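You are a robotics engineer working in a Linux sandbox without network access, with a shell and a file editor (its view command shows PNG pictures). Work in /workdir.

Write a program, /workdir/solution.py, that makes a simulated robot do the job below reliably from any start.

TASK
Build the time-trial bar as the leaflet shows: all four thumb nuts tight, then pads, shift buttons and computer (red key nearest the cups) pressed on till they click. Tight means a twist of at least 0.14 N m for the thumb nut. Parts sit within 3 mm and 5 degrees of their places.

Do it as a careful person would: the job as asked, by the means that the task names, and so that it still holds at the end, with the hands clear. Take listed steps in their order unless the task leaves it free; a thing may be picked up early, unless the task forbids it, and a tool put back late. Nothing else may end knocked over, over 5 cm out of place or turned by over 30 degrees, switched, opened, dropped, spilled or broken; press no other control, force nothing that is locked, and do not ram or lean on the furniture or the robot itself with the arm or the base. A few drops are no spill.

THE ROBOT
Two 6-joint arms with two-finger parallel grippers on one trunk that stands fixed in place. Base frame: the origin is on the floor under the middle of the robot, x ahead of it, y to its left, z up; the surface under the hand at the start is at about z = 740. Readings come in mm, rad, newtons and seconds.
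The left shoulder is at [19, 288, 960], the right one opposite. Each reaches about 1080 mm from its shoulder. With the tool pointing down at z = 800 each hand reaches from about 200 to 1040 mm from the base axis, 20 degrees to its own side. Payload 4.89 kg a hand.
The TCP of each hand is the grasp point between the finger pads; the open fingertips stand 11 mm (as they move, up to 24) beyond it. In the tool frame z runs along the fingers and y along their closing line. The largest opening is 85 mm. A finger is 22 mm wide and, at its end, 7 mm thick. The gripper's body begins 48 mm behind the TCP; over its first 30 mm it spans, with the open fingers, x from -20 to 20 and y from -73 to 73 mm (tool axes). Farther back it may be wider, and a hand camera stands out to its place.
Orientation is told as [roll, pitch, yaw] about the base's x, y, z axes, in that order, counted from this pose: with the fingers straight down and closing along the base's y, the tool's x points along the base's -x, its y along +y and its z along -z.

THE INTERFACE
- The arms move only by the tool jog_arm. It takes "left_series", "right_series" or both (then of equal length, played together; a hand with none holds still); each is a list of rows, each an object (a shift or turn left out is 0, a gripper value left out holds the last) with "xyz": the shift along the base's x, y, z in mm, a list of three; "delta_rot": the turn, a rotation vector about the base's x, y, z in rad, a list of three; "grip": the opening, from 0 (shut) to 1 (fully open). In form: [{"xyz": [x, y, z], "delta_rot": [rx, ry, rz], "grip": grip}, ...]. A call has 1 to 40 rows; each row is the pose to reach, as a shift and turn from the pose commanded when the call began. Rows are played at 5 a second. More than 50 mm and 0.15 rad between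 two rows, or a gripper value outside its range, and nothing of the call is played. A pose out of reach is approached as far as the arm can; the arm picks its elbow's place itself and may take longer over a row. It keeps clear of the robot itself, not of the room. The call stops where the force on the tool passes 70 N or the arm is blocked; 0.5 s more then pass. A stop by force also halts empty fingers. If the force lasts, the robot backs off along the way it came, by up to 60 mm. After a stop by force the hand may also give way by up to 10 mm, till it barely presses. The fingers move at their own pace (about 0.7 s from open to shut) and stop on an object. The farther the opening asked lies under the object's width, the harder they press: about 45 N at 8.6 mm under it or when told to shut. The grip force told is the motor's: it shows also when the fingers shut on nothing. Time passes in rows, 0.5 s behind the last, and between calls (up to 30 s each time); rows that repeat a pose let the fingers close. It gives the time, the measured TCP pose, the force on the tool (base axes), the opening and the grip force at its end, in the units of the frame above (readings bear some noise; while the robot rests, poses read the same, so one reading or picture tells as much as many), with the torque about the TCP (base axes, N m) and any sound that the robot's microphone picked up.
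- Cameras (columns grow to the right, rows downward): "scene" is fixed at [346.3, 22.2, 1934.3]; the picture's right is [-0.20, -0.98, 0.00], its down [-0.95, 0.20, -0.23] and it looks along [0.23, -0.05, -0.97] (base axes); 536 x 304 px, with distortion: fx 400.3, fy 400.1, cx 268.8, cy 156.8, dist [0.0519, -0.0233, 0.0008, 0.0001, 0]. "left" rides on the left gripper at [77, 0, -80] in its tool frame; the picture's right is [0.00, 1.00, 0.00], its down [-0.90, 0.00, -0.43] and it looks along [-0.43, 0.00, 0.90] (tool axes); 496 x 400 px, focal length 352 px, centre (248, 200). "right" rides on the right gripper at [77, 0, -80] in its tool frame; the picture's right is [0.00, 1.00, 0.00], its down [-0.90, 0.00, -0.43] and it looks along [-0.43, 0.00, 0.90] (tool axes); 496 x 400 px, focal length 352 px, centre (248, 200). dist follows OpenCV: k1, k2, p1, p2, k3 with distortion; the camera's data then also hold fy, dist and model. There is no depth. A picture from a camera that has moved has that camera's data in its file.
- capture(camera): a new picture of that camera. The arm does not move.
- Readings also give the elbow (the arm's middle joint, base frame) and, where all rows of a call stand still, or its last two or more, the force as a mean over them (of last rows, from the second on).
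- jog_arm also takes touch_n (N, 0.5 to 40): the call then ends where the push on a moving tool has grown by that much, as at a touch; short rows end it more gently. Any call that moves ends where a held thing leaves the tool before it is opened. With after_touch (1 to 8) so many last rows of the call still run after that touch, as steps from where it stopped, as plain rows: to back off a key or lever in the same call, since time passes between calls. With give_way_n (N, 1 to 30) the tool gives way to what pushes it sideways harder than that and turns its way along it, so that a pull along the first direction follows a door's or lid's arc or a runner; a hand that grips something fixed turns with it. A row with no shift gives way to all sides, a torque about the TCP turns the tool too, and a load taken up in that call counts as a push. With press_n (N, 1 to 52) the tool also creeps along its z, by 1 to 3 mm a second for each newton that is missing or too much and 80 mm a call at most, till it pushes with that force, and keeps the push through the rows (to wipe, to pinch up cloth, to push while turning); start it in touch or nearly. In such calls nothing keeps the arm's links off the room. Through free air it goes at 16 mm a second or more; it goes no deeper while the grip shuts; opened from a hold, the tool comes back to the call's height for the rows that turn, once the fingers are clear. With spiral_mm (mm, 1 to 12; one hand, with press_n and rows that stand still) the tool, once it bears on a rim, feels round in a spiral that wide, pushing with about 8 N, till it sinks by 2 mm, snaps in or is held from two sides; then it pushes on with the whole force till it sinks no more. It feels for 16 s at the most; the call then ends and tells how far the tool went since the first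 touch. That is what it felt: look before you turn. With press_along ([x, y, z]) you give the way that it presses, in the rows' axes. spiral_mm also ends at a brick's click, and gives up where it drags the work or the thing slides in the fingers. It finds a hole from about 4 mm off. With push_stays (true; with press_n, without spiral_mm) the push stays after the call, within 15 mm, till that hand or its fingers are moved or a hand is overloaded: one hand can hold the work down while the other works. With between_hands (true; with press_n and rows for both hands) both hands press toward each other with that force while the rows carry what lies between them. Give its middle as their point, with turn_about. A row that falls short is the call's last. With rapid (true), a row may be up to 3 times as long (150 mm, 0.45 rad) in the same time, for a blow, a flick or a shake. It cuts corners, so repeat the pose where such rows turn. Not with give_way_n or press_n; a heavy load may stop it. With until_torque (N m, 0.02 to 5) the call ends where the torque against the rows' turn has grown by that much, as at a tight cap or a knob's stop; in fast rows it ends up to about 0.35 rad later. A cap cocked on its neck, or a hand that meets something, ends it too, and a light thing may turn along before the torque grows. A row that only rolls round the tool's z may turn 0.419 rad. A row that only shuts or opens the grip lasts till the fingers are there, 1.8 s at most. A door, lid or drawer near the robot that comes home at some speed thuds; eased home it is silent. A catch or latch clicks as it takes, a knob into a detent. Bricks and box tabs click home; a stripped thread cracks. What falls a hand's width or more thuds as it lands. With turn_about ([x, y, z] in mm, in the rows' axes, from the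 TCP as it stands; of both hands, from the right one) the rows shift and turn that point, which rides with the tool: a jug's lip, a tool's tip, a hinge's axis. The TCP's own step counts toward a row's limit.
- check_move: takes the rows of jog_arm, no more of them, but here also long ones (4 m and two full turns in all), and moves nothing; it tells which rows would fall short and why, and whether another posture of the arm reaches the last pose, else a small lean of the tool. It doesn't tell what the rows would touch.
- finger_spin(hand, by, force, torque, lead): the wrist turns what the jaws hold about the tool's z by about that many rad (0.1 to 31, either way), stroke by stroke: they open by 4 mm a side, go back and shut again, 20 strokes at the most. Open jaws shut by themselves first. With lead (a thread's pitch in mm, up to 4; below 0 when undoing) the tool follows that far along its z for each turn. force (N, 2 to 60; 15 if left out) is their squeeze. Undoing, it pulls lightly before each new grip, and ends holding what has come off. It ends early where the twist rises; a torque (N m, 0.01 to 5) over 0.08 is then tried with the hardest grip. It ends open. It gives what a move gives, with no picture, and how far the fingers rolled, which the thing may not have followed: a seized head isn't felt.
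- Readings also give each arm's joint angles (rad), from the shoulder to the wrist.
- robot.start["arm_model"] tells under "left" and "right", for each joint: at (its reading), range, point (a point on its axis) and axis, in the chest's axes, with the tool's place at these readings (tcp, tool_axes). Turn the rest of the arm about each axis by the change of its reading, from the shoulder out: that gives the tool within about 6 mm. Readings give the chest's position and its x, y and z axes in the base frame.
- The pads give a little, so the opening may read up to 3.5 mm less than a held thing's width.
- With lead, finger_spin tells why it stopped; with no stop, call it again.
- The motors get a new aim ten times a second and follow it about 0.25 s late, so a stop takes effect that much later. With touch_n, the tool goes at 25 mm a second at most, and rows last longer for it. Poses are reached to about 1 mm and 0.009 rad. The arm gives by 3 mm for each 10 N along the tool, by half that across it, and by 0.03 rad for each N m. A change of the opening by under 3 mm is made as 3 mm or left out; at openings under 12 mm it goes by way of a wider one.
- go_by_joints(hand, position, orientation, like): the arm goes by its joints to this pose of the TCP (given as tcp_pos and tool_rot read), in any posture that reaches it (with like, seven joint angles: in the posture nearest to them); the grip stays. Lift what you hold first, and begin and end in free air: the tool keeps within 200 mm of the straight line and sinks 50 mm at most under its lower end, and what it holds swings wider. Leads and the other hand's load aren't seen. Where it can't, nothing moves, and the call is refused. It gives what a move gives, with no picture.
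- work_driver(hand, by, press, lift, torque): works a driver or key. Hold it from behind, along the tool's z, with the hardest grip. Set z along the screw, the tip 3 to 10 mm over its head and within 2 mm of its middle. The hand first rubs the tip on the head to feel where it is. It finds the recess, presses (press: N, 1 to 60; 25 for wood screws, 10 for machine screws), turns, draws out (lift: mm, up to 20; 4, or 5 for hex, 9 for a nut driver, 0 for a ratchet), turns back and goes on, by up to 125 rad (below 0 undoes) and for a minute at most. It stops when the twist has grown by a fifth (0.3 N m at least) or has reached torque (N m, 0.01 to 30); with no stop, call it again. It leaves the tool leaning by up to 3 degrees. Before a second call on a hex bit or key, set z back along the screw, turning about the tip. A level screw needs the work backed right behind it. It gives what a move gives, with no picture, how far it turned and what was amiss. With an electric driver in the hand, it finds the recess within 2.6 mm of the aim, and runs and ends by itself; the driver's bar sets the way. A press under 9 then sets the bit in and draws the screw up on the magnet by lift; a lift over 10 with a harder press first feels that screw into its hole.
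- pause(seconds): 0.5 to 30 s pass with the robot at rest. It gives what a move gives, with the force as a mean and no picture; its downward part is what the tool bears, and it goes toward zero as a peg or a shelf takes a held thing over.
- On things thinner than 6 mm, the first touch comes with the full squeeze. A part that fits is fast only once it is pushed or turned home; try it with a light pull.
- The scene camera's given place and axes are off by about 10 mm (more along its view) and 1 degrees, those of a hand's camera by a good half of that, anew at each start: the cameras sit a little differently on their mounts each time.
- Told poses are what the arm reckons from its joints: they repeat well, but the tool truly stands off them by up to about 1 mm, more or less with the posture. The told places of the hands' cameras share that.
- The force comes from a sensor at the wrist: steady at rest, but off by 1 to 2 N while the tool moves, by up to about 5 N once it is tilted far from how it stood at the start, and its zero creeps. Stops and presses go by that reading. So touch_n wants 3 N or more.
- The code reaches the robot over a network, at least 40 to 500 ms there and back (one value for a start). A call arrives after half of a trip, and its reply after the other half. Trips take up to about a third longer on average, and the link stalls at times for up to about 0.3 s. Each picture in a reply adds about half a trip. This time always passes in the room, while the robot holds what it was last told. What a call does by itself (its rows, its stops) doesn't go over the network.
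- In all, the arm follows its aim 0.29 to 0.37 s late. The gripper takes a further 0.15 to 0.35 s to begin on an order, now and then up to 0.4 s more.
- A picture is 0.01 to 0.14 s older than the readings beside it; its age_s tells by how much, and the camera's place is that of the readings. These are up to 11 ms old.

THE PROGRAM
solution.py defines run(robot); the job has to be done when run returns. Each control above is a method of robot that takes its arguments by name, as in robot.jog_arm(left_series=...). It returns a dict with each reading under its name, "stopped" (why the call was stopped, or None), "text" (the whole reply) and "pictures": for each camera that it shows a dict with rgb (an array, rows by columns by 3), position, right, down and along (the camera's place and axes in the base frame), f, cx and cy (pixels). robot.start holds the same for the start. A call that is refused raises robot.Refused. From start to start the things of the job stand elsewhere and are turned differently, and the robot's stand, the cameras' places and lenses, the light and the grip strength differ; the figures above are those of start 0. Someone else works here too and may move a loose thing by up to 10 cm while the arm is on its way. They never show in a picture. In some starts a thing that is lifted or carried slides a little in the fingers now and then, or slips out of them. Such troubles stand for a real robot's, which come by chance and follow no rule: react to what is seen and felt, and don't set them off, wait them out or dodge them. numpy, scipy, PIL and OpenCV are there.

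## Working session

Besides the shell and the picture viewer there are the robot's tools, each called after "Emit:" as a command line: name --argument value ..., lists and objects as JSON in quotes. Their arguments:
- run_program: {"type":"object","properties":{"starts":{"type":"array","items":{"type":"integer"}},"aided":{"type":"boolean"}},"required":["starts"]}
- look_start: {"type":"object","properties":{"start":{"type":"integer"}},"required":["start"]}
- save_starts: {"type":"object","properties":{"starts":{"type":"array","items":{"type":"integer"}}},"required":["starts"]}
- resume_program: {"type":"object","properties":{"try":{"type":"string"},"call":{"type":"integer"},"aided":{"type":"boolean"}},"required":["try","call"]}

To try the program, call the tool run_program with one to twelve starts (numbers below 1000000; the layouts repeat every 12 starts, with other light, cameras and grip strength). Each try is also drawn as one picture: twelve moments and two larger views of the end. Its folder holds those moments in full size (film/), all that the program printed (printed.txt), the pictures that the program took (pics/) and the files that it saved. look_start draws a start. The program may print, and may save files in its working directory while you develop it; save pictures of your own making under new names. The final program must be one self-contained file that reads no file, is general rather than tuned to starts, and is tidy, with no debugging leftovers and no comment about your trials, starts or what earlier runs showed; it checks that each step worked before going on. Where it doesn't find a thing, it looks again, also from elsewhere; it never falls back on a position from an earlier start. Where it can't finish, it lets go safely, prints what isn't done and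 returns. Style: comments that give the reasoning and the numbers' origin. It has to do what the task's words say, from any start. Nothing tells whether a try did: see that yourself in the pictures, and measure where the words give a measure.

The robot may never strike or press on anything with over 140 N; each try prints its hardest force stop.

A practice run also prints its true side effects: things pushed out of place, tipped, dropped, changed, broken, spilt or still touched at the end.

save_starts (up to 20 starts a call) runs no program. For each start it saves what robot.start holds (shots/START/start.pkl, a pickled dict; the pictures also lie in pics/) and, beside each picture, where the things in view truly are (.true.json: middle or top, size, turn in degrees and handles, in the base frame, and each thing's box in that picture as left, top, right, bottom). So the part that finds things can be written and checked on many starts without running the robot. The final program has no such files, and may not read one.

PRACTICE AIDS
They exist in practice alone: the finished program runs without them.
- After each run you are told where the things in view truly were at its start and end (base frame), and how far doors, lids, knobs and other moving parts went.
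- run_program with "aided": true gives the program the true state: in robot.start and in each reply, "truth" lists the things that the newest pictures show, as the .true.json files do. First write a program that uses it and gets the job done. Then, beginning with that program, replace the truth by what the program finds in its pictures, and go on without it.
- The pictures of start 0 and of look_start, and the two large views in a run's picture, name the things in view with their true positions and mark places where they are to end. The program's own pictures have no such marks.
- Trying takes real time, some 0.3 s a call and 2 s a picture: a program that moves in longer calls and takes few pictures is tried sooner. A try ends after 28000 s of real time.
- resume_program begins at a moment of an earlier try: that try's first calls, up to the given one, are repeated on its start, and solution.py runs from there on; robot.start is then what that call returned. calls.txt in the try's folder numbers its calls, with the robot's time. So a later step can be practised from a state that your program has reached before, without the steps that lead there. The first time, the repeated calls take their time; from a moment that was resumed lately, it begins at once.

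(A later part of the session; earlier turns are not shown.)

View /workdir/v/a.png

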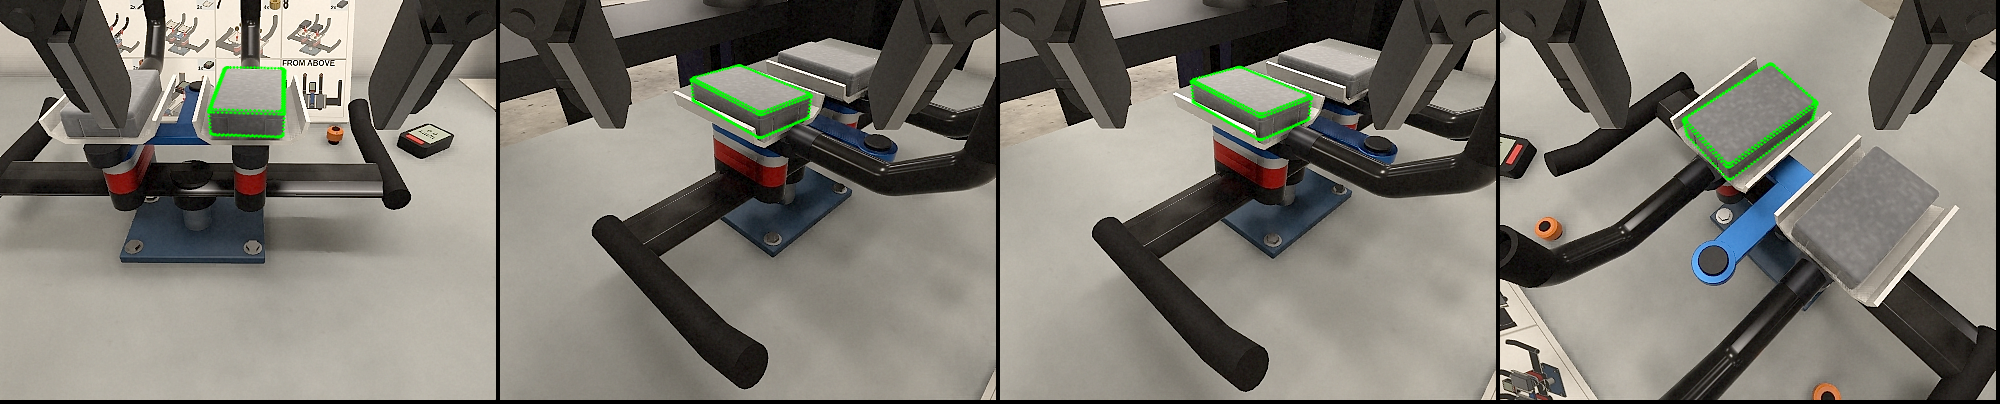

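```bash
cd /workdir && cat src/d_arm.py; cat exp_camp.py; cat wrapper.py; cat make.py
```

```text
# ---------------------------------------------------------------------------------------------
# One arm: its reach, its moves, its camera
# ---------------------------------------------------------------------------------------------

ROW_MM, ROW_RAD = 46.0, 0.135       # a little under what one row may take


class Trouble(Exception):
    """A step did not work out; the caller may look again and retry."""


class Arm:
    def __init__(self, robot, name):
        self.robot, self.name = robot, name
        self.side = 1 if name == "left" else -1
        self.reading = robot.start
        self.lens = robot.start["pictures"][name]
        self.heard = ""
        self.camera_error = np.eye(4)       # true camera pose in the frame of the told one
        self.offset = np.zeros(3)           # brings the places that this arm tells into line with the other's
        self.tcp_bias = np.zeros(3)         # the TCP as the camera's pose implies it, less the told TCP
        self.stand = None                   # the stand's pose as this arm sees it
        self.latest = None                  # the picture taken since the last move, if any
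        self.aim = self.tool                # the commanded pose, which rows count from
        self.random = np.random.default_rng(0)
        self.balks = []                     # tool poses that it failed to get to or to grip at
        self.knocks = []                    # tool poses at which something unseen stopped a long move
        model = robot.start["arm_model"][name]
        self.turning = [i for i, axis in enumerate(model["axis"]) if norm(axis) > 0.5]
        chest = pose(robot.start["chest position"], np.array(robot.start["chest axes"]).T)
        self.zero = np.array(model["at"])[self.turning]
        # The model is good to 6 mm only, so the joints keep short of their ends, and the elbow
        # and the wrist well short of straight, where the arm would have to turn fast.
        self.limits = np.array(model["range"])[self.turning] + (0.12, -0.12)
        self.limits[2, 0], self.limits[4] = 0.35, (0.35, np.pi - 0.35)
        # Leaning back or folded any farther, the arm comes near the trunk or its own shoulder.
        self.limits[1, 0], self.limits[2, 1] = -0.7, 2.6
        self.pivots = apply(chest, np.array(model["point"])[self.turning])
        self.axes = unit(np.array(model["axis"])[self.turning]) @ chest[:3, :3].T
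        self.home = chest @ pose(model["tcp"], Rotation.from_matrix(np.array(model["tool_axes"]).T).as_matrix())

    def read(self, key):
        return np.array(self.reading[f"{self.name}_{key}"], float)

    @property
    def tool(self):
        """The measured pose of the TCP, in the frame that this arm's pictures are told in."""
        if self.latest is not None:
            return self.latest.tool
        axes = Rotation.from_euler("xyz", self.read("tool_rot")).as_matrix() @ DOWN
        return pose(self.read("tcp_pos") + self.tcp_bias, axes)

    @property
    def gap(self):
        return float(np.clip(self.read("finger_gap"), 0, FULL_GAP))

    @property
    def joints(self):
        return self.read("joint angles")[self.turning]

    def forward(self, joints):
        """The tool's pose, and a point on and the direction of each joint's axis."""
        turns = Rotation.from_rotvec(self.axes * (joints - self.zero)[:, None]).as_matrix()
        turn, shift, pivots, axes = np.eye(3), np.zeros(3), [], []
        for own, pivot, axis in zip(turns, self.pivots, self.axes):
            pivots.append(turn @ pivot + shift)
            axes.append(turn @ axis)
            turn = turn @ own
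            shift = pivots[-1] - turn @ pivot
        return pose(shift, turn) @ self.home, np.array(pivots), np.array(axes)

    def solve(self, target, near=None):
        """Joint angles for a tool pose, or None if it is out of reach.

        With near, the wrist roll stays continuous with those angles; else it is the least roll.
        """
        joints = (self.zero if near is None else near).copy()
        for _ in range(25):
            tool, pivots, axes = self.forward(joints)
            # The first five joints place the TCP and aim the fingers; the last one only rolls.
            miss = np.r_[target[:3, 3] - tool[:3, 3], 300 * (target[:3, 2] - tool[:3, 2])]
            if norm(miss) < 0.3:
                break
            jacobian = np.c_[np.cross(axes, tool[:3, 3] - pivots), 300 * np.cross(axes, tool[:3, 2])][:5].T
            step = np.linalg.solve(jacobian.T @ jacobian + 30 * np.eye(5), jacobian.T @ miss)
            joints[:5] += step * min(1, 0.5 / abs(step).max())
            joints[2] = max(joints[2], 0.2)
        else:
            return None
        joints[5] += turn_between(tool, target) @ axes[5]
        if near is None:
            joints[5] = wrap(joints[5])
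        return joints

    def balks_near(self, tool):
        return sum(close(tool, balk, 10, 0.15) for balk in self.balks)

    def body(self):
        """The forearm and hand where they are now, with the room that the robot keeps between its arms."""
        line = [*self.forward(self.joints)[1][2:], self.tool[:3, 3]]
        cube = 85 * grid((-1, 1), (-1, 1), (-1, 1))
        return Body([np.r_[a + cube, b + cube] for a, b in zip(line, line[1:])]), np.eye(4)

    def call(self, control, **arguments):
        try:
            self.reading = getattr(self.robot, control)(**arguments)
        except self.robot.Refused as refusal:
            raise Trouble(f"{control} was refused: {refusal}") from refusal
        self.heard += str(self.reading.get("heard") or "")
        self.latest = None
        self.aim = self.tool
        return self.reading

    def jog(self, rows, **options):
        return self.call("jog_arm", **{f"{self.name}_series": rows}, **options)["stopped"]

    def as_rows(self, poses):
        """Poses as rows. A turn goes on past half a circle, as it would else be read the other way round."""
        rows, turn = [], np.zeros(3)
        for p in poses:
            short = turn_between(self.aim, p)
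            turn = min(short, short - 2 * np.pi * unit(short), key=lambda way: norm(way - turn))
            rows.append({"xyz": (p[:3, 3] - self.aim[:3, 3]).tolist(), "delta_rot": turn.tolist()})
        return rows

    def reaches(self, poses):
        """Whether the robot, which keeps clear of itself, can follow these poses."""
        some = poses[::-1][::1 + len(poses) // 40][::-1]
        try:
            verdict = self.robot.check_move(**{f"{self.name}_series": self.as_rows(some)})["text"]
        except self.robot.Refused:
            return False
        if "fall short" in verdict: note("  UNREACHABLE", poses[-1], verdict[30:])
        return "fall short" not in verdict

    def play(self, poses, **options):
        """Plays poses as rows. Returns why it stopped, or None."""
        for first in range(0, len(poses), 40):
            start, part = self.aim, poses[first:first + 40]
            if self.jog(self.as_rows(part), **options):
                break
            if first + 40 < len(poses) and not close(part[-1], self.tool, 4, 0.03):
                return "it fell short"
            # The tool stops a few tenths of a mm off its aim, by chance. Taking each reading for
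            # the aim would add up two such errors; a third of it only mends a lasting offset.
            if close(part[-1], self.tool, 2.5, 0.03) and "press_n" not in options:
                self.aim = blend(part[-1], self.tool, 0.33 if gap_between(start, part[-1])[0] > 1 else 0)
        return self.reading["stopped"]

    def rows_through(self, waypoints, step=ROW_MM):
        return [row for a, b in zip([self.aim, *waypoints], waypoints)
                for row in steps(a, b, step, min(step / 200, ROW_RAD))]

    def travel(self, rows):
        """Plays rows that should meet nothing. Where they do, the hand goes back as it came."""
        way = [self.aim, *rows]
        stopped = self.play(rows) or ("it fell short" if gap_between(rows[-1], self.tool)[0] > 8 else None)
        if stopped:
            if "left the tool" not in stopped:
                reached = np.argmin([np.dot(gap_between(row, self.tool), (1, 300)) for row in way])
                self.play(self.rows_through(way[reached::-1], 20))
                if not close(way[reached], self.tool, 60, 0.6):
                    self.knocks.append(way[reached])
            raise Trouble(f"the {self.name} arm was stopped: {stopped}")

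    def exactly(self, target):
        """Goes to a pose close by, to 0.3 mm across.

        The arm doesn't act on steps under about 1 mm and ends each move off by chance. So it
        comes in from a little way off, again if need be.
        """
        for _ in range(5):
            self.travel(self.rows_through([shifted(target, (2.5, 2.5, 2.5)) @ pose(turn=(0.02, 0.02, 0.02)), target]))
            if norm((self.tool - target)[:2, 3]) < 0.3 and gap_between(target, self.tool)[1] < 0.006:
                break

    def grip(self, gap):
        aim = self.aim
        self.jog([{"grip": float(np.clip(gap / FULL_GAP, 0, 1))}])
        if close(aim, self.tool, 2.5, 0.03):
            self.aim = aim

    def move_fingers(self, gap, to):
        """Opens the fingers, takes them to a pose close by and shuts them there."""
        self.grip(gap)
        self.travel(self.rows_through([to], 5))
        self.grip(0)

    def relax(self, free):
        """Gives way till the force is as in free air. The arm yields by up to 0.3 mm a newton."""
        for _ in range(4):
            push = self.read("force") - free
            if norm(push) < 4:
                break
            self.play(self.rows_through([shifted(self.aim, 0.25 * push)], 5))

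    def realign(self, by):
        self.offset, self.tcp_bias = self.offset + by, self.tcp_bias + by
        self.aim, self.stand = shifted(self.aim, by), shifted(self.stand, by)

    def look(self):
        self.latest = View(self.robot.capture(camera=self.name)["pictures"][self.name], self)
        bias = self.latest.tool[:3, 3] - self.read("tcp_pos")
        self.aim, self.tcp_bias = shifted(self.aim, bias - self.tcp_bias), bias
        return self.latest
import sys; sys.path.insert(0,'/workdir')
from dev import *
import dev
def run(robot):
    rng=np.random.default_rng(int(abs(robot.start['left_tcp_pos'][0]*100)));done=set();plain=Builder.carry;dev.print=lambda *a:None;res=[]
    def carry(b,goal):
        part,g=b.carried;arm=g.arm;to_seat=norm((goal-arm.stand)[:2,3])<230 and goal[2,3]>880
        if part not in done and (to_seat or rng.random()<.2):
            done.add(part)
            rows=next(b.scene.space(arm).routes(goal,b.load()),None)
            if rows and len(rows)>5 and rng.random()<(.5 if 'riser' in part.kind.name else .9):
                k=int(rng.integers(1,len(rows)-2));R=arm.as_rows(rows[:k+3]);R[k]['grip']=min(1,(g.hold.width+12)/85);arm.jog(R)
                note('INJECT',part.kind.name,k,len(rows));res.append(part.kind.name[:3]);raise Trouble('injected drop')
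        return plain(b,goal)
    Builder.carry=carry
    hunt=Builder.hunt
    def hunt2(b,part):
        pickle.dump((state(b),[p.fell for p in b.scene.parts],b.scene.parts.index(part)),open(f'hunt{dev._R[0].n}.pkl','wb'));note('HUNT',part.kind.name);hunt(b,part)
    Builder.hunt=hunt2
    fill=Builder.fill
    def fill2(b,kind,seat):
        try: fill(b,kind,seat)
        except Trouble as e:
            note('FAILED',e);res.append('FAIL:'+kind.name)
            if kind.fastening=='stack': raise
    Builder.fill=fill2;dev.ATTEMPTS=15
    dev.main(robot);print(' '.join(res))
import sys
sys.path.insert(0,'/workdir')
import dev
def run(robot):
    dev.main(robot)
import glob,re,ast,sys
text=''.join(open(f).read() for f in sorted(glob.glob('/workdir/src/*.py')))
lines=[l for l in text.split('\n') if not re.search(r'^\s*(note|keep|checkpoint)\(|: note\(',l)]
text='\n'.join(lines)
# leftovers that only the notes needed
text=text.replace("""        if best:
        if max(best, firm)""","""        if max(best, firm)""")
text=text.replace("belief, fitted = examine(kind.shape, where, views[-1:], self.scene.built(arm, part), (2, 2, 2, 0.02, 0.02, 0.03))","belief, _ = examine(kind.shape, where, views[-1:], self.scene.built(arm, part), (2, 2, 2, 0.02, 0.02, 0.03))")
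text=text.replace("            free = self.reach_in(arm, outside, start, 0)","            self.reach_in(arm, outside, start, 0)")
tree=ast.parse(text)
open('/workdir/final.py','w').write(text)
# unused locals / names
for fn in ast.walk(tree):
    if isinstance(fn,ast.FunctionDef):
        st={n.id for n in ast.walk(fn) if isinstance(n,ast.Name) and isinstance(n.ctx,ast.Store)}|{a.arg for a in fn.args.args}
        ld={n.id for n in ast.walk(fn) if isinstance(n,ast.Name) and isinstance(n.ctx,ast.Load)}
        u=st-ld-{'_','self'}
        if u: print('unused',fn.name,u)
names=[n.name for n in ast.walk(tree) if isinstance(n,(ast.FunctionDef,ast.ClassDef))]+[t.id for n in tree.body if isinstance(n,ast.Assign) for t in ast.walk(n) if isinstance(t,ast.Name) and isinstance(t.ctx,ast.Store)]
for n in names:
    if len(re.findall(r'\b'+n+r'\b',text))<2: print('never used',n)
print(len(text.split('\n')),'lines; longest',max(map(len,text.split('\n'))),'; >120:',sum(len(l)>120 for l in text.split('\n')))
```

```bash
cd /workdir && cat src/f_plan.py; sed -n 80,200p src/e_find.py
```

```text
# ---------------------------------------------------------------------------------------------
# Planning: where the hand, what it holds and the arm's links keep clear of everything
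# ---------------------------------------------------------------------------------------------

LINK_RADIUS = 70.0      # the wrist's housings stand out about that far from the joints
CLEAR_OF_TRUNK = 250.0  # the least x of the TCP
NEAR, WIDE = 4.0, 15.0  # room to keep in slow straight moves, and in fast ones
OVERHEAD = TABLE_Z + 240        # with the TCP at this height the hand clears all that is built
TALLEST = 88.0          # of the loose parts
LEVERS = np.array([700, 700, 500, 260, 260, 100])   # about how many mm the hand moves for a rad of each joint


@functools.cache
def hand_skin(gap):
    solids = finger_solids(gap)
    return np.r_[Body(solids[:2] + solids[3:5]).skin(4), Body(solids[2::3]).skin(7), Body(BODY_SOLIDS).skin(11)]


class Load:
    """Points on the hand at one opening and on the part that it holds, in the tool frame."""

    def __init__(self, gap, kind=None, held=None):
        self.gap, self.holds = gap, kind is not None
        self.points = hand_skin(round(gap))
        # The hand's body is modelled more coarsely than the fingers, so it gets more room.
        self.slack = 4 * ramp(-self.points[:, 2], 10, 100)
        if kind:
            self.points = np.r_[self.points, apply(held, kind.skin)]
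            self.slack = np.r_[self.slack, np.zeros(len(kind.skin))]

    def over_table(self, tool):
        return (apply(tool, self.points)[:, 2] - self.slack).min() - TABLE_Z


class Obstacles:
    """Bodies with their poses."""

    def __init__(self, things):
        self.things = things
        bounds = np.array([apply(where, body.bounds) for body, where in things]).reshape(-1, 8, 3)
        self.low, self.high = bounds.min(1), bounds.max(1)

    def distance(self, points, up_to, slack=0.0):
        """The least distance from the points to the things, less each point's slack; up_to at most."""
        slack = np.broadcast_to(slack, len(points))
        least, reach, columns = up_to, up_to + slack.max(), points.T.copy()
        close = np.all((self.low < columns.max(1) + reach) & (self.high > columns.min(1) - reach), axis=1)
        for k in np.flatnonzero(close):
            near, (body, where) = within(columns, self.low[k] - reach, self.high[k] + reach), self.things[k]
            if len(near):
                least = min(least, (body.distance(apply(inv(where), points[near]), reach) - slack[near]).min())
        return least


def swing(a, b, turn):
    """Rows from a to b that go round the vertical by this angle, which may be the long way."""
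    back = flat(0, 0, 0, -turn) @ b
    n = int(max(gap_between(a, b)[0] / (0.8 * ROW_MM), (abs(turn) + gap_between(a, back)[1]) / ROW_RAD)) + 1
    return [pose(blend(a, b, s)[:3, 3], (flat(0, 0, 0, s * turn) @ blend(a, back, s))[:3, :3])
            for s in np.arange(1, n + 1) / n]


class Space(Obstacles):
    """The room that one arm has among some things."""

    def __init__(self, arm, things):
        super().__init__(things)
        self.arm = arm

    def plus(self, shape, where):
        return Space(self.arm, self.things + [(shape, where)])

    def room(self, tools, load):
        points = np.vstack([apply(tool, load.points) for tool in tools])
        return self.distance(points, WIDE + 1, np.tile(load.slack, len(tools)))

    def slack(self, joints):
        """How far the links keep clear, in mm, or the joints within their limits, in 0.01 rad."""
        tool, (_, _, elbow, wrist, knuckle, _), _ = self.arm.forward(joints)
        links = np.r_[np.linspace(elbow, wrist, 7), [knuckle]]
        return min(links[:, 2].min() - TABLE_Z - LINK_RADIUS, self.distance(links, WIDE, LINK_RADIUS),
                   tool[0, 3] - CLEAR_OF_TRUNK, 100 * ((self.arm.limits - joints[:, None]) * (-1, 1)).min())

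    def ease(self, tool, load):
        return min(self.room([tool], load), load.over_table(tool))

    def posture(self, tools, near=None):
        """The joint angles at the last of these poses, or None if the arm can't pass through them all."""
        for tool in tools:
            near = self.arm.solve(tool, near)
            if near is None or self.slack(near) < 0:
                return None
        return near

    def clear(self, start, end, load, need):
        """Whether the load keeps this much room on the straight way between two poses."""
        way = steps(start, end, 9, 0.05)
        return all(self.distance(apply(tool, load.points), need + 1, load.slack) >= need for tool in way)

    def rise(self, tool, load, height):
        """The pose at this height that the hand can rise to, or None.

        At the edge of its reach the arm has to straighten the fingers or draw in as it rises.
        """
        if height <= tool[2, 3]:
            return tool
        top = at_height(tool, height)
        inward = 0.5 * (height - tool[2, 3]) * unit((self.arm.pivots[0] - tool[:3, 3]) * [1, 1, 0])
        for end in (top, upright(top), shifted(top, inward)):
            way = steps(tool, end, 80, 0.3)
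            if self.posture([tool, *way]) is not None:
                need = min(NEAR, self.room([tool], load) - 0.5)
                return end if self.clear(tool, end, load, need) and min(map(load.over_table, way)) > 0 else None
        return None

    def way_out(self, tool, load, moves):
        """The first of these moves (each a list of shifts) after which the hand can rise freely.

        Returns its waypoints, or None. Where the hand starts tight, it only must not get tighter.
        """
        need = min(NEAR, self.room([tool], load) - 0.5)
        for shifts in moves:
            path = [tool] + [shifted(tool, by) for by in np.cumsum(shifts, axis=0)]
            if (all(self.clear(a, b, load, need) for a, b in zip(path, path[1:])) and self.room(path[-1:], load) > NEAR
                    and self.posture(path) is not None and self.rise(path[-1], load, OVERHEAD) is not None):
                return path[1:]
        return None

    def wind_out(self, tool, load):
        """Waypoints that work a part out from under the bar by shifts and turns, from a random tree; or None."""
        need, random = min(NEAR + 1, self.room([tool], load) - 0.5), np.random.default_rng(0)

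        def free_rows(a, b):
            return list(itertools.takewhile(lambda row: self.room([row], load) >= need, steps(a, b, 7, 0.03)))

        def free(a, b):
            return len(free_rows(a, b)) == len(steps(a, b, 7, 0.03))

        tree = [[shifted(tool, (0, 0, 5))]]
        for _ in range(500):
            way = tree[random.integers(len(tree) // 2, len(tree))]
            x, y, z, yaw = random.normal(size=4) * (60, 60, 10, 0.6) * random.integers(2, size=4)
            rows = free_rows(way[-1], pose(way[-1][:3, 3] + (x, y, abs(z)), (flat(0, 0, 0, yaw) @ way[-1])[:3, :3]))
            if len(rows) > 1 and self.posture(rows[-1:], self.arm.solve(tool)) is not None:
                tree.append(way + rows[-1:])
                up = self.way_out(rows[-1], load, [[(0, 0, 30)]])
                if up:
                    return straightened(tree[-1], free) + up
        return None

    def routes(self, goal, load):
        """Ways from the arm's pose to the goal, as rows: first those that go up, across and down."""
        arm, start = self.arm, self.arm.aim
        there = self.posture([goal])
        if there is None or self.ease(goal, load) < NEAR / 2:
            return
        if close(start, goal, 12, 0.1):
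            yield [goal]
        # The wrist can't roll all the way round, so the joints tell which way to turn.
        by_joints = ((there - arm.joints) * arm.axes[:, 2])[[0, 5]].sum()
        # A loose part may have been moved unseen, so long ways rather go over the top of them all.
        floors = (TALLEST + WIDE, WIDE) if norm((goal - start)[:2, 3]) > 50 else (WIDE,)
        heights = [min(start[2, 3], goal[2, 3]), *np.arange(OVERHEAD - 180, OVERHEAD + 270, 30)]
        for floor, height in itertools.product(floors, heights):
            if min(load.over_table(at_height(end, max(height, end[2, 3]))) for end in (start, goal)) < floor:
                continue
            a, b = (self.rise(end, load, height) for end in (start, goal))
            if a is None or b is None:
                continue
            across = swing(a, b, by_joints + wrap(yaw_of(b) - yaw_of(a) - by_joints))
            if (min(map(load.over_table, [a, *across])) > WIDE and self.room([a, *across], load) > WIDE
                    and self.posture(across[::-3][::-1], arm.joints) is not None):
                # The arm lags by 0.3 s and would cut the corners, so they are held for a moment.
                up = steps(start, a, ROW_MM, ROW_RAD) + [a] if a is not start else []
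                down = [b, b] + steps(b, goal, ROW_MM, ROW_RAD) if b is not goal else []
                yield up + across + down
        here = arm.solve(start, arm.joints)
        corners = self.detour(arm.joints if here is None else here, there, load)
        note("  detour", corners and len(corners))
        if corners:
            yield arm.rows_through([arm.forward(joints)[0] for a, b in zip(corners, corners[1:])
                                    for joints in [a, *between(a, b, 30), b]], 20)

    def detour(self, start, goal, load):
        """The postures at the corners of a free way, from two random trees that grow together; or None."""
        def margins(joints):
            tool = self.arm.forward(joints)[0]
            # The links' radius holds some room already. The last margin is WIDE where the fingers lean by 45 degrees.
            return np.array([self.room([tool], load), load.over_table(tool), self.slack(joints) + WIDE / 2,
                             WIDE - 100 * (tool[2, 2] + 0.7)])

        def free(joints):
            # From an end that is tight, the way only has to widen slowly.
            need = np.min([least + 0.04 * norm(LEVERS * (joints - end)) for end, least in ends], axis=0)
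            return np.all(margins(joints) >= np.minimum(need, WIDE))

        def grow(tree, aim):
            branch = tree[norm(LEVERS * (np.array([each[-1] for each in tree]) - aim)).argmin()]
            reached = list(itertools.takewhile(free, between(branch[-1], aim)))
            if reached:
                tree.append(branch + reached[-1:])
            return bool(reached)

        ends = [(end, margins(end) - 0.5) for end in (start, goal)]
        trees, random = ([[start]], [[goal]]), self.arm.random
        for turn in range(1500):
            own, other = trees[turn % 2], trees[1 - turn % 2]
            aim = own[random.integers(len(own))][-1] + random.normal(size=6) * random.choice((10, 40, 120)) / LEVERS
            if grow(own, aim) and grow(other, own[-1][-1]) and np.allclose(own[-1][-1], other[-1][-1]):
                return straightened(trees[0][-1] + trees[1][-1][-2::-1], lambda a, b: all(map(free, between(a, b))))
        return None


def straightened(way, free):
    """The way without the corners that can be cut."""
    corners = way[:1]
    while len(way) > 1:
        way = next((way[k:] for k in range(len(way) - 1, 1, -1) if free(way[0], way[k])), way[1:])
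        corners.append(way[0])
    return corners


def between(a, b, mm=10):
    """Postures from just after a to b, about so far apart at the hand."""
    return np.linspace(a, b, int(norm(LEVERS * (b - a)) / mm) + 2)[1:]


def upright(tool):
    """The pose with the fingers turned straight down by the shortest way."""
    lean = np.arccos(np.clip(-tool[2, 2], -1, 1)) * unit(np.cross(tool[:3, 2], (0, 0, -1)))
    return pose(tool[:3, 3], Rotation.from_rotvec(lean).as_matrix() @ tool[:3, :3])


def backwards(tool):
    """Moves that draw the hand back along its fingers."""
    return [[-length * tool[:3, 2]] for length in (70, 110, 160, 40, 25)]


def lifts(tool):
    """Moves that take a part off the table: up, back, or just off the table and out sideways."""
    sideways = [[(0, 0, 5), length * heading(a), (0, 0, 30)]
                for length in (15, 30, 50, 80, 120) for a in range(0, 360, 30)]
    return [[(0, 0, 35)], *backwards(tool), *sideways]


def grasps(kind, where):
    """Tool poses that pinch a part which lies so, each with its hold and its pitch about the closing line."""
    pitches = np.radians((0, 12, -12, 24, -24, 36, -36, 48, -48, 58, -58, 65))
    for hold in kind.holds:
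        centre, axis = apply(where, hold.centre), where[:3, :3] @ hold.axis
        if abs(axis[2]) > 0.72:
            continue
        for y, pitch in itertools.product((axis, -axis), pitches):
            z = Rotation.from_rotvec(pitch * y).apply(unit(y[2] * y - [0, 0, 1]))
            x = np.cross(y, z)
            # A leaning finger is lowest at one corner; the pinch moves there, 7 of its 11 mm off the middle.
            # Under the wing, a finger that leans far may have to lie lower than that.
            options = [(off * np.clip(x[2] / 0.6, -1, 1), hold) for off in ((7, 0) if abs(pitch) > 0.9 else (7,))]
            if kind.symmetry == ROUND and abs(pitch) < 0.5:
                # A small part that lies against something is taken with the fingers' edges.
                options += [(off, hold._replace(seats=False)) for off in (7, -7)]
            for off_middle, each in options:
                tip = centre + hold.bite * z + off_middle * x
                tip[2] = max(tip[2], TABLE_Z + 1.5 + 11 * abs(x[2]) + 16 * abs(y[2]))
                yield pose(tip - tip_reach(hold.width) * z, np.c_[x, y, z]), each, abs(pitch)


def leanings(pitches, yaw_step):
    """The tool's axes at these pitches about the closing line, all round the vertical; in degrees."""
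    return Rotation.from_euler("yz", grid(pitches, range(0, 360, yaw_step)) * (-1, 1), degrees=True).as_matrix() @ DOWN


def touching(point, axes):
    """The tool pose that has the lowest corner of the shut fingertips on the point."""
    return pose(point - axes @ (-11 * np.clip(axes[2, 0] / 0.1, -1, 1), 0, tip_reach(0)), axes)


def viewpoints(target, distance):
    """Tool poses from which the camera has the target this far ahead, just under the fingertips."""
    in_tool = apply(CAMERA_MOUNT, distance * unit((0, 0.1, 1)))
    return [pose(target - axes @ in_tool, axes) for axes in leanings((0, -20, 25), 45)]
        return self.cache[height]

    def tints(self, height, colour):
        if (height, colour) not in self.cache:
            self.cache[height, colour] = to_bytes(self.mean(height, lambda view, lay: lay(view.tint(colour))))
        return self.cache[height, colour]

    def along(self, images, points, yaw):
        """The mean over these points, each in its own image, for every place of the origin."""
        total = np.zeros(self.size, np.uint16)
        for image, shift in zip(images, (apply(flat(0, 0, 0, yaw), points[:, :3])[:, :2] / CELL).round().astype(int)):
            if np.all(abs(shift) < self.size):
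                target = tuple(slice(max(0, -s), n - max(0, s)) for s, n in zip(shift, self.size))
                total[target] += image[tuple(slice(max(0, s), n - max(0, -s)) for s, n in zip(shift, self.size))]
        return total / np.float32(255 * len(points))

    def search(self, edges, patches, yaws, count):
        """The poses on the table at which outline and colour suit a pattern best, with their scores."""
        step = LEVEL if np.ptp(edges[:, 2]) < 100 else 4 * LEVEL
        # Both long sides have to show: one alone could be any straight edge.
        sides = np.array_split(edges[edges[:, 1].argsort()], 2)
        best, best_yaw = np.zeros(self.size, np.float32), np.zeros(self.size)
        for yaw in yaws:
            score = np.ones(self.size, np.float32)
            for colour, points in patches.items():
                tints = [self.tints(2 * step * round(z / step / 2), colour) for z in points[:, 2]]
                score *= self.along(tints, points, yaw)
            for side in sides:
                fields = [self.edges(step * round(z / step))[round((direction + yaw) / np.pi * DIRECTIONS) % DIRECTIONS]
                          for z, direction in side[:, 2:]]
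                score *= np.sqrt(self.along(fields, side, yaw))
            best_yaw[score > best] = yaw
            np.maximum(best, score, out=best)
        peaks = np.argwhere((best == cv2.dilate(best, np.ones((9, 9)))) & (best > 0.08))
        peaks = sorted(map(tuple, peaks), key=lambda cell: -best[cell])[:count]
        return [(float(best[cell]), flat(*(self.low + CELL * np.array(cell)), TABLE_Z, best_yaw[cell]))
                for cell in peaks]

    def long_line(self, axis, span, search):
        """Where, within search, an edge of the table lies that crosses this axis; None if none shows.

        Looks along the stretch of the other axis given by span, and allows for a skew of 2 degrees.
        """
        field = np.moveaxis(self.edges(0)[0 if axis else DIRECTIONS // 2], axis, 0) / 255
        seen = np.moveaxis(self.mean(0, lambda view, lay: 1) > 0.5, axis, 0)
        places, others = (self.low[i] + CELL * np.arange(self.size[i]) for i in (axis, 1 - axis))
        columns = np.flatnonzero((others > span[0]) & (others < span[1]))
        best = np.zeros(len(places))
        for skew in np.radians(np.arange(-2, 2.1, 0.5)):
            rows = np.arange(len(places))[:, None] + np.round(skew * (columns - columns.mean())).astype(int)
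            rows = np.clip(rows, 0, len(places) - 1)
            best = np.maximum(best, field[rows, columns].sum(1) / np.maximum(seen[rows, columns].sum(1), 500 / CELL))
        best *= (places > min(search)) & (places < max(search))
        # A wall's foot has a second edge just behind, that of its shadow; take the nearer one.
        strong = places[best > max(0.36, 0.7 * best.max())]
        return strong[abs(strong - search[0]).argmin()] if len(strong) else None

    def clutter(self, low, high):
        """Solids round whatever stands between these corners and is not known.

        A place is taken if it is in view and next to no view shows bare table behind it.
        """
        heights = np.arange(2, 300, 10)
        cells = self.low + CELL * np.moveaxis(np.indices(self.size), 0, 2)[::2, ::2]
        taken = np.zeros((*cells.shape[:2], len(heights)), bool)
        for k, height in enumerate(heights):
            views, bare = np.zeros((2, *self.size), np.float32)
            for view, lay, seen, _ in self.layers(height):
                views += seen
                bare += seen * lay(view.tint("bare"))
            taken[..., k] = ((views > (0.5 if k else 1.5)) & (bare < 0.15 * views))[::2, ::2]
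        # Thin shreds are shadows and the like, and what is there stands on the table.
        taken[..., 0] &= np.all((cells > low) & (cells < high), axis=2)
        taken = ndimage.binary_opening(taken & taken[..., :1], np.ones((3, 3, 1)))
        labels = ndimage.label(taken)[0]
        index = np.argwhere(taken & np.isin(labels, labels[..., 0]))
        points = np.c_[cells[index[:, 0], index[:, 1]], TABLE_Z + heights[index[:, 2]] + 5]
        # One hull for each thing and each 60 mm square, so that none swallows a part beside it.
        group = np.unique(np.c_[labels[tuple(index.T)], index[:, :2] // 12], axis=0, return_inverse=True)[1].ravel()
        spread = grid((-1, 1), (-1, 1), (-10, 0))
        return [(points[group == g, None] + spread).reshape(-1, 3) for g in np.unique(group)]


def best_views(views, shape, where, others, count):
    worth = [v.share(shape, where, others) / norm(v.camera[:3, 3] - where[:3, 3]) for v in views]
    return [views[i] for i in np.argsort(worth)[::-1][:count] if worth[i] > 0]


def colour_share(views, shape, where, others):
    """How well the pixels that the shape would cover have its colour."""
    (colour, painted), tints = shape.paint(where), []
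    for view in views:
        points = apply(where, painted)
        pixels = view.project(points[view.shows(points, others, 2.0)])
        if len(pixels):
            tints += view.sample(view.tint(colour), pixels[None])[0].tolist()
    return np.sum(tints) / max(len(tints), 5)


def examine(shape, guess, views, others, freedom=ON_TABLE, reaches=(8, 5, 3, 2)):
    """Fits a shape near the guess. Returns how credible it is there, from 0 to 1, and its pose."""
    views = best_views(views, shape, guess, others, 4)
    where, matches = fit(shape, guess, views, others, freedom, reaches, about=pose(turn=guess[:3, :3].T))
    return support(matches) * min(1.0, colour_share(views, shape, where, others) / 0.7), where
```

```bash
cd /workdir && cat e107.py ed.py seg.sh; grep -h -B3 -A6 "DROPPED" runs/04[2-9]_start*/log.txt | grep -E "DROPPED" | awk '{print}' | cut -c1-120 | head -70
```

```text
import sys; sys.path.insert(0,'/workdir')
from dev import *
import dev
def run(robot):
    r,s=resumed(robot,'/workdir/runs/049_start128/cp339.pkl');r.n=358
    def survey(b):
        restore(b,s);b.busy=b.arms[1];b.scene.parked[b.arms[0]]=b.arms[0].body()
        part=next(p for p in b.scene.parts if p.kind.name=='extension' and p.pose[1,3]<0)
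        part.lose(b.busy.tool[:3,3]);part.fell=part.handled=True
    Builder.survey=survey
    fill=Builder.fill
    def fill2(b,kind,seat):
        if kind.name=='cup': raise Trouble('enough')
        fill(b,kind,seat)
    Builder.fill=fill2
    dev.run(r)
def sub(f, old, new):
    f='/workdir/src/'+f
    s=open(f).read()
    assert s.count(old)==1, (f, old, s.count(old))
    open(f,'w').write(s.replace(old,new))
def between(f, a, b, new):
    f='/workdir/src/'+f
    s=open(f).read()
    assert s.count(a)==1, (f,a,s.count(a))
    i=s.index(a); j=s.index(b,i+1) if b else len(s)
    open(f,'w').write(s[:i]+new+s[j:])
#!/bin/bash
awk -v a=$2 -v b=$3 '{n=substr($1,2)+0} n>=a&&n<=b' runs/$1/log.txt | grep -v "rss\|detour\|held\|line up\|gripped\|lowered\|let go\|injected" | sed 's/  */ /g; s/\[ /[/g; s/ \]/]/g; s/\(\.[0-9]\)[0-9]/\1/g' | cut -c1-${4:-130}; echo
[369 760s]   DROPPED cup [  1.13 126.01 198.29] [-165.65   -0.12  173.21]
[232 432s]   DROPPED silver riser [ 92.65 433.21  58.18] [-179.9     0.12 -135.33]
[616 1611s]   DROPPED thumb nut [-93.21 109.16  91.41] [-179.88   24.18  169.55]
[418 883s]   DROPPED cup [-219.96  261.19   69.72] [165.52   0.37  95.47]
[453 944s]   DROPPED cup [-131.02  270.26  179.57] [-165.6     0.14   95.76]
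[712 2049s]   DROPPED pad [186.26 409.9  182.51] [-179.71   11.77 -119.23]
[198 340s]   DROPPED silver riser [ 159.35 -424.89  180.03] [179.77   0.02 179.49]
[284 508s]   DROPPED silver riser [ 128.41 -434.88  148.6 ] [172.28   0.04 162.64]
[577 1339s]   DROPPED thumb nut [-89.88 103.97  63.43] [ 179.77   36.22 -176.28]
[147 239s]   DROPPED red riser [217.95 238.3   56.1 ] [179.77  -0.13 112.92]
[184 303s]   DROPPED red riser [217.56 238.25 150.25] [-179.77   -0.13  112.98]
[409 656s]   DROPPED extension [-127.49 -234.42  150.45] [-179.89    0.06  177.13]
[318 496s]   DROPPED extension [-197.31 -345.52  109.42] [-179.86    0.35  179.93]
[358 560s]   DROPPED extension [ -52.36 -316.33  180.61] [-179.77   -0.06   19.06]
[461 743s]   DROPPED cup [-114.18  139.71  186.46] [ 165.42   -0.23 -134.04]
[374 688s]   DROPPED cup [ -39.28 -173.54  209.89] [-165.68    0.01 -123.66]
[212 386s]   DROPPED red riser [ 145.78 -240.31  158.93] [ 179.86    0.08 -143.98]
[358 613s]   DROPPED extension [ 27.87  24.3  191.61] [-179.78   -0.27 -172.57]
[117 192s]   DROPPED red riser [-152.05 -189.64   73.07] [-179.84   -0.24  142.31]
[751 1867s]   DROPPED shift button [-91.94 -51.89 185.75] [ 179.79   24.03 -178.14]
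```

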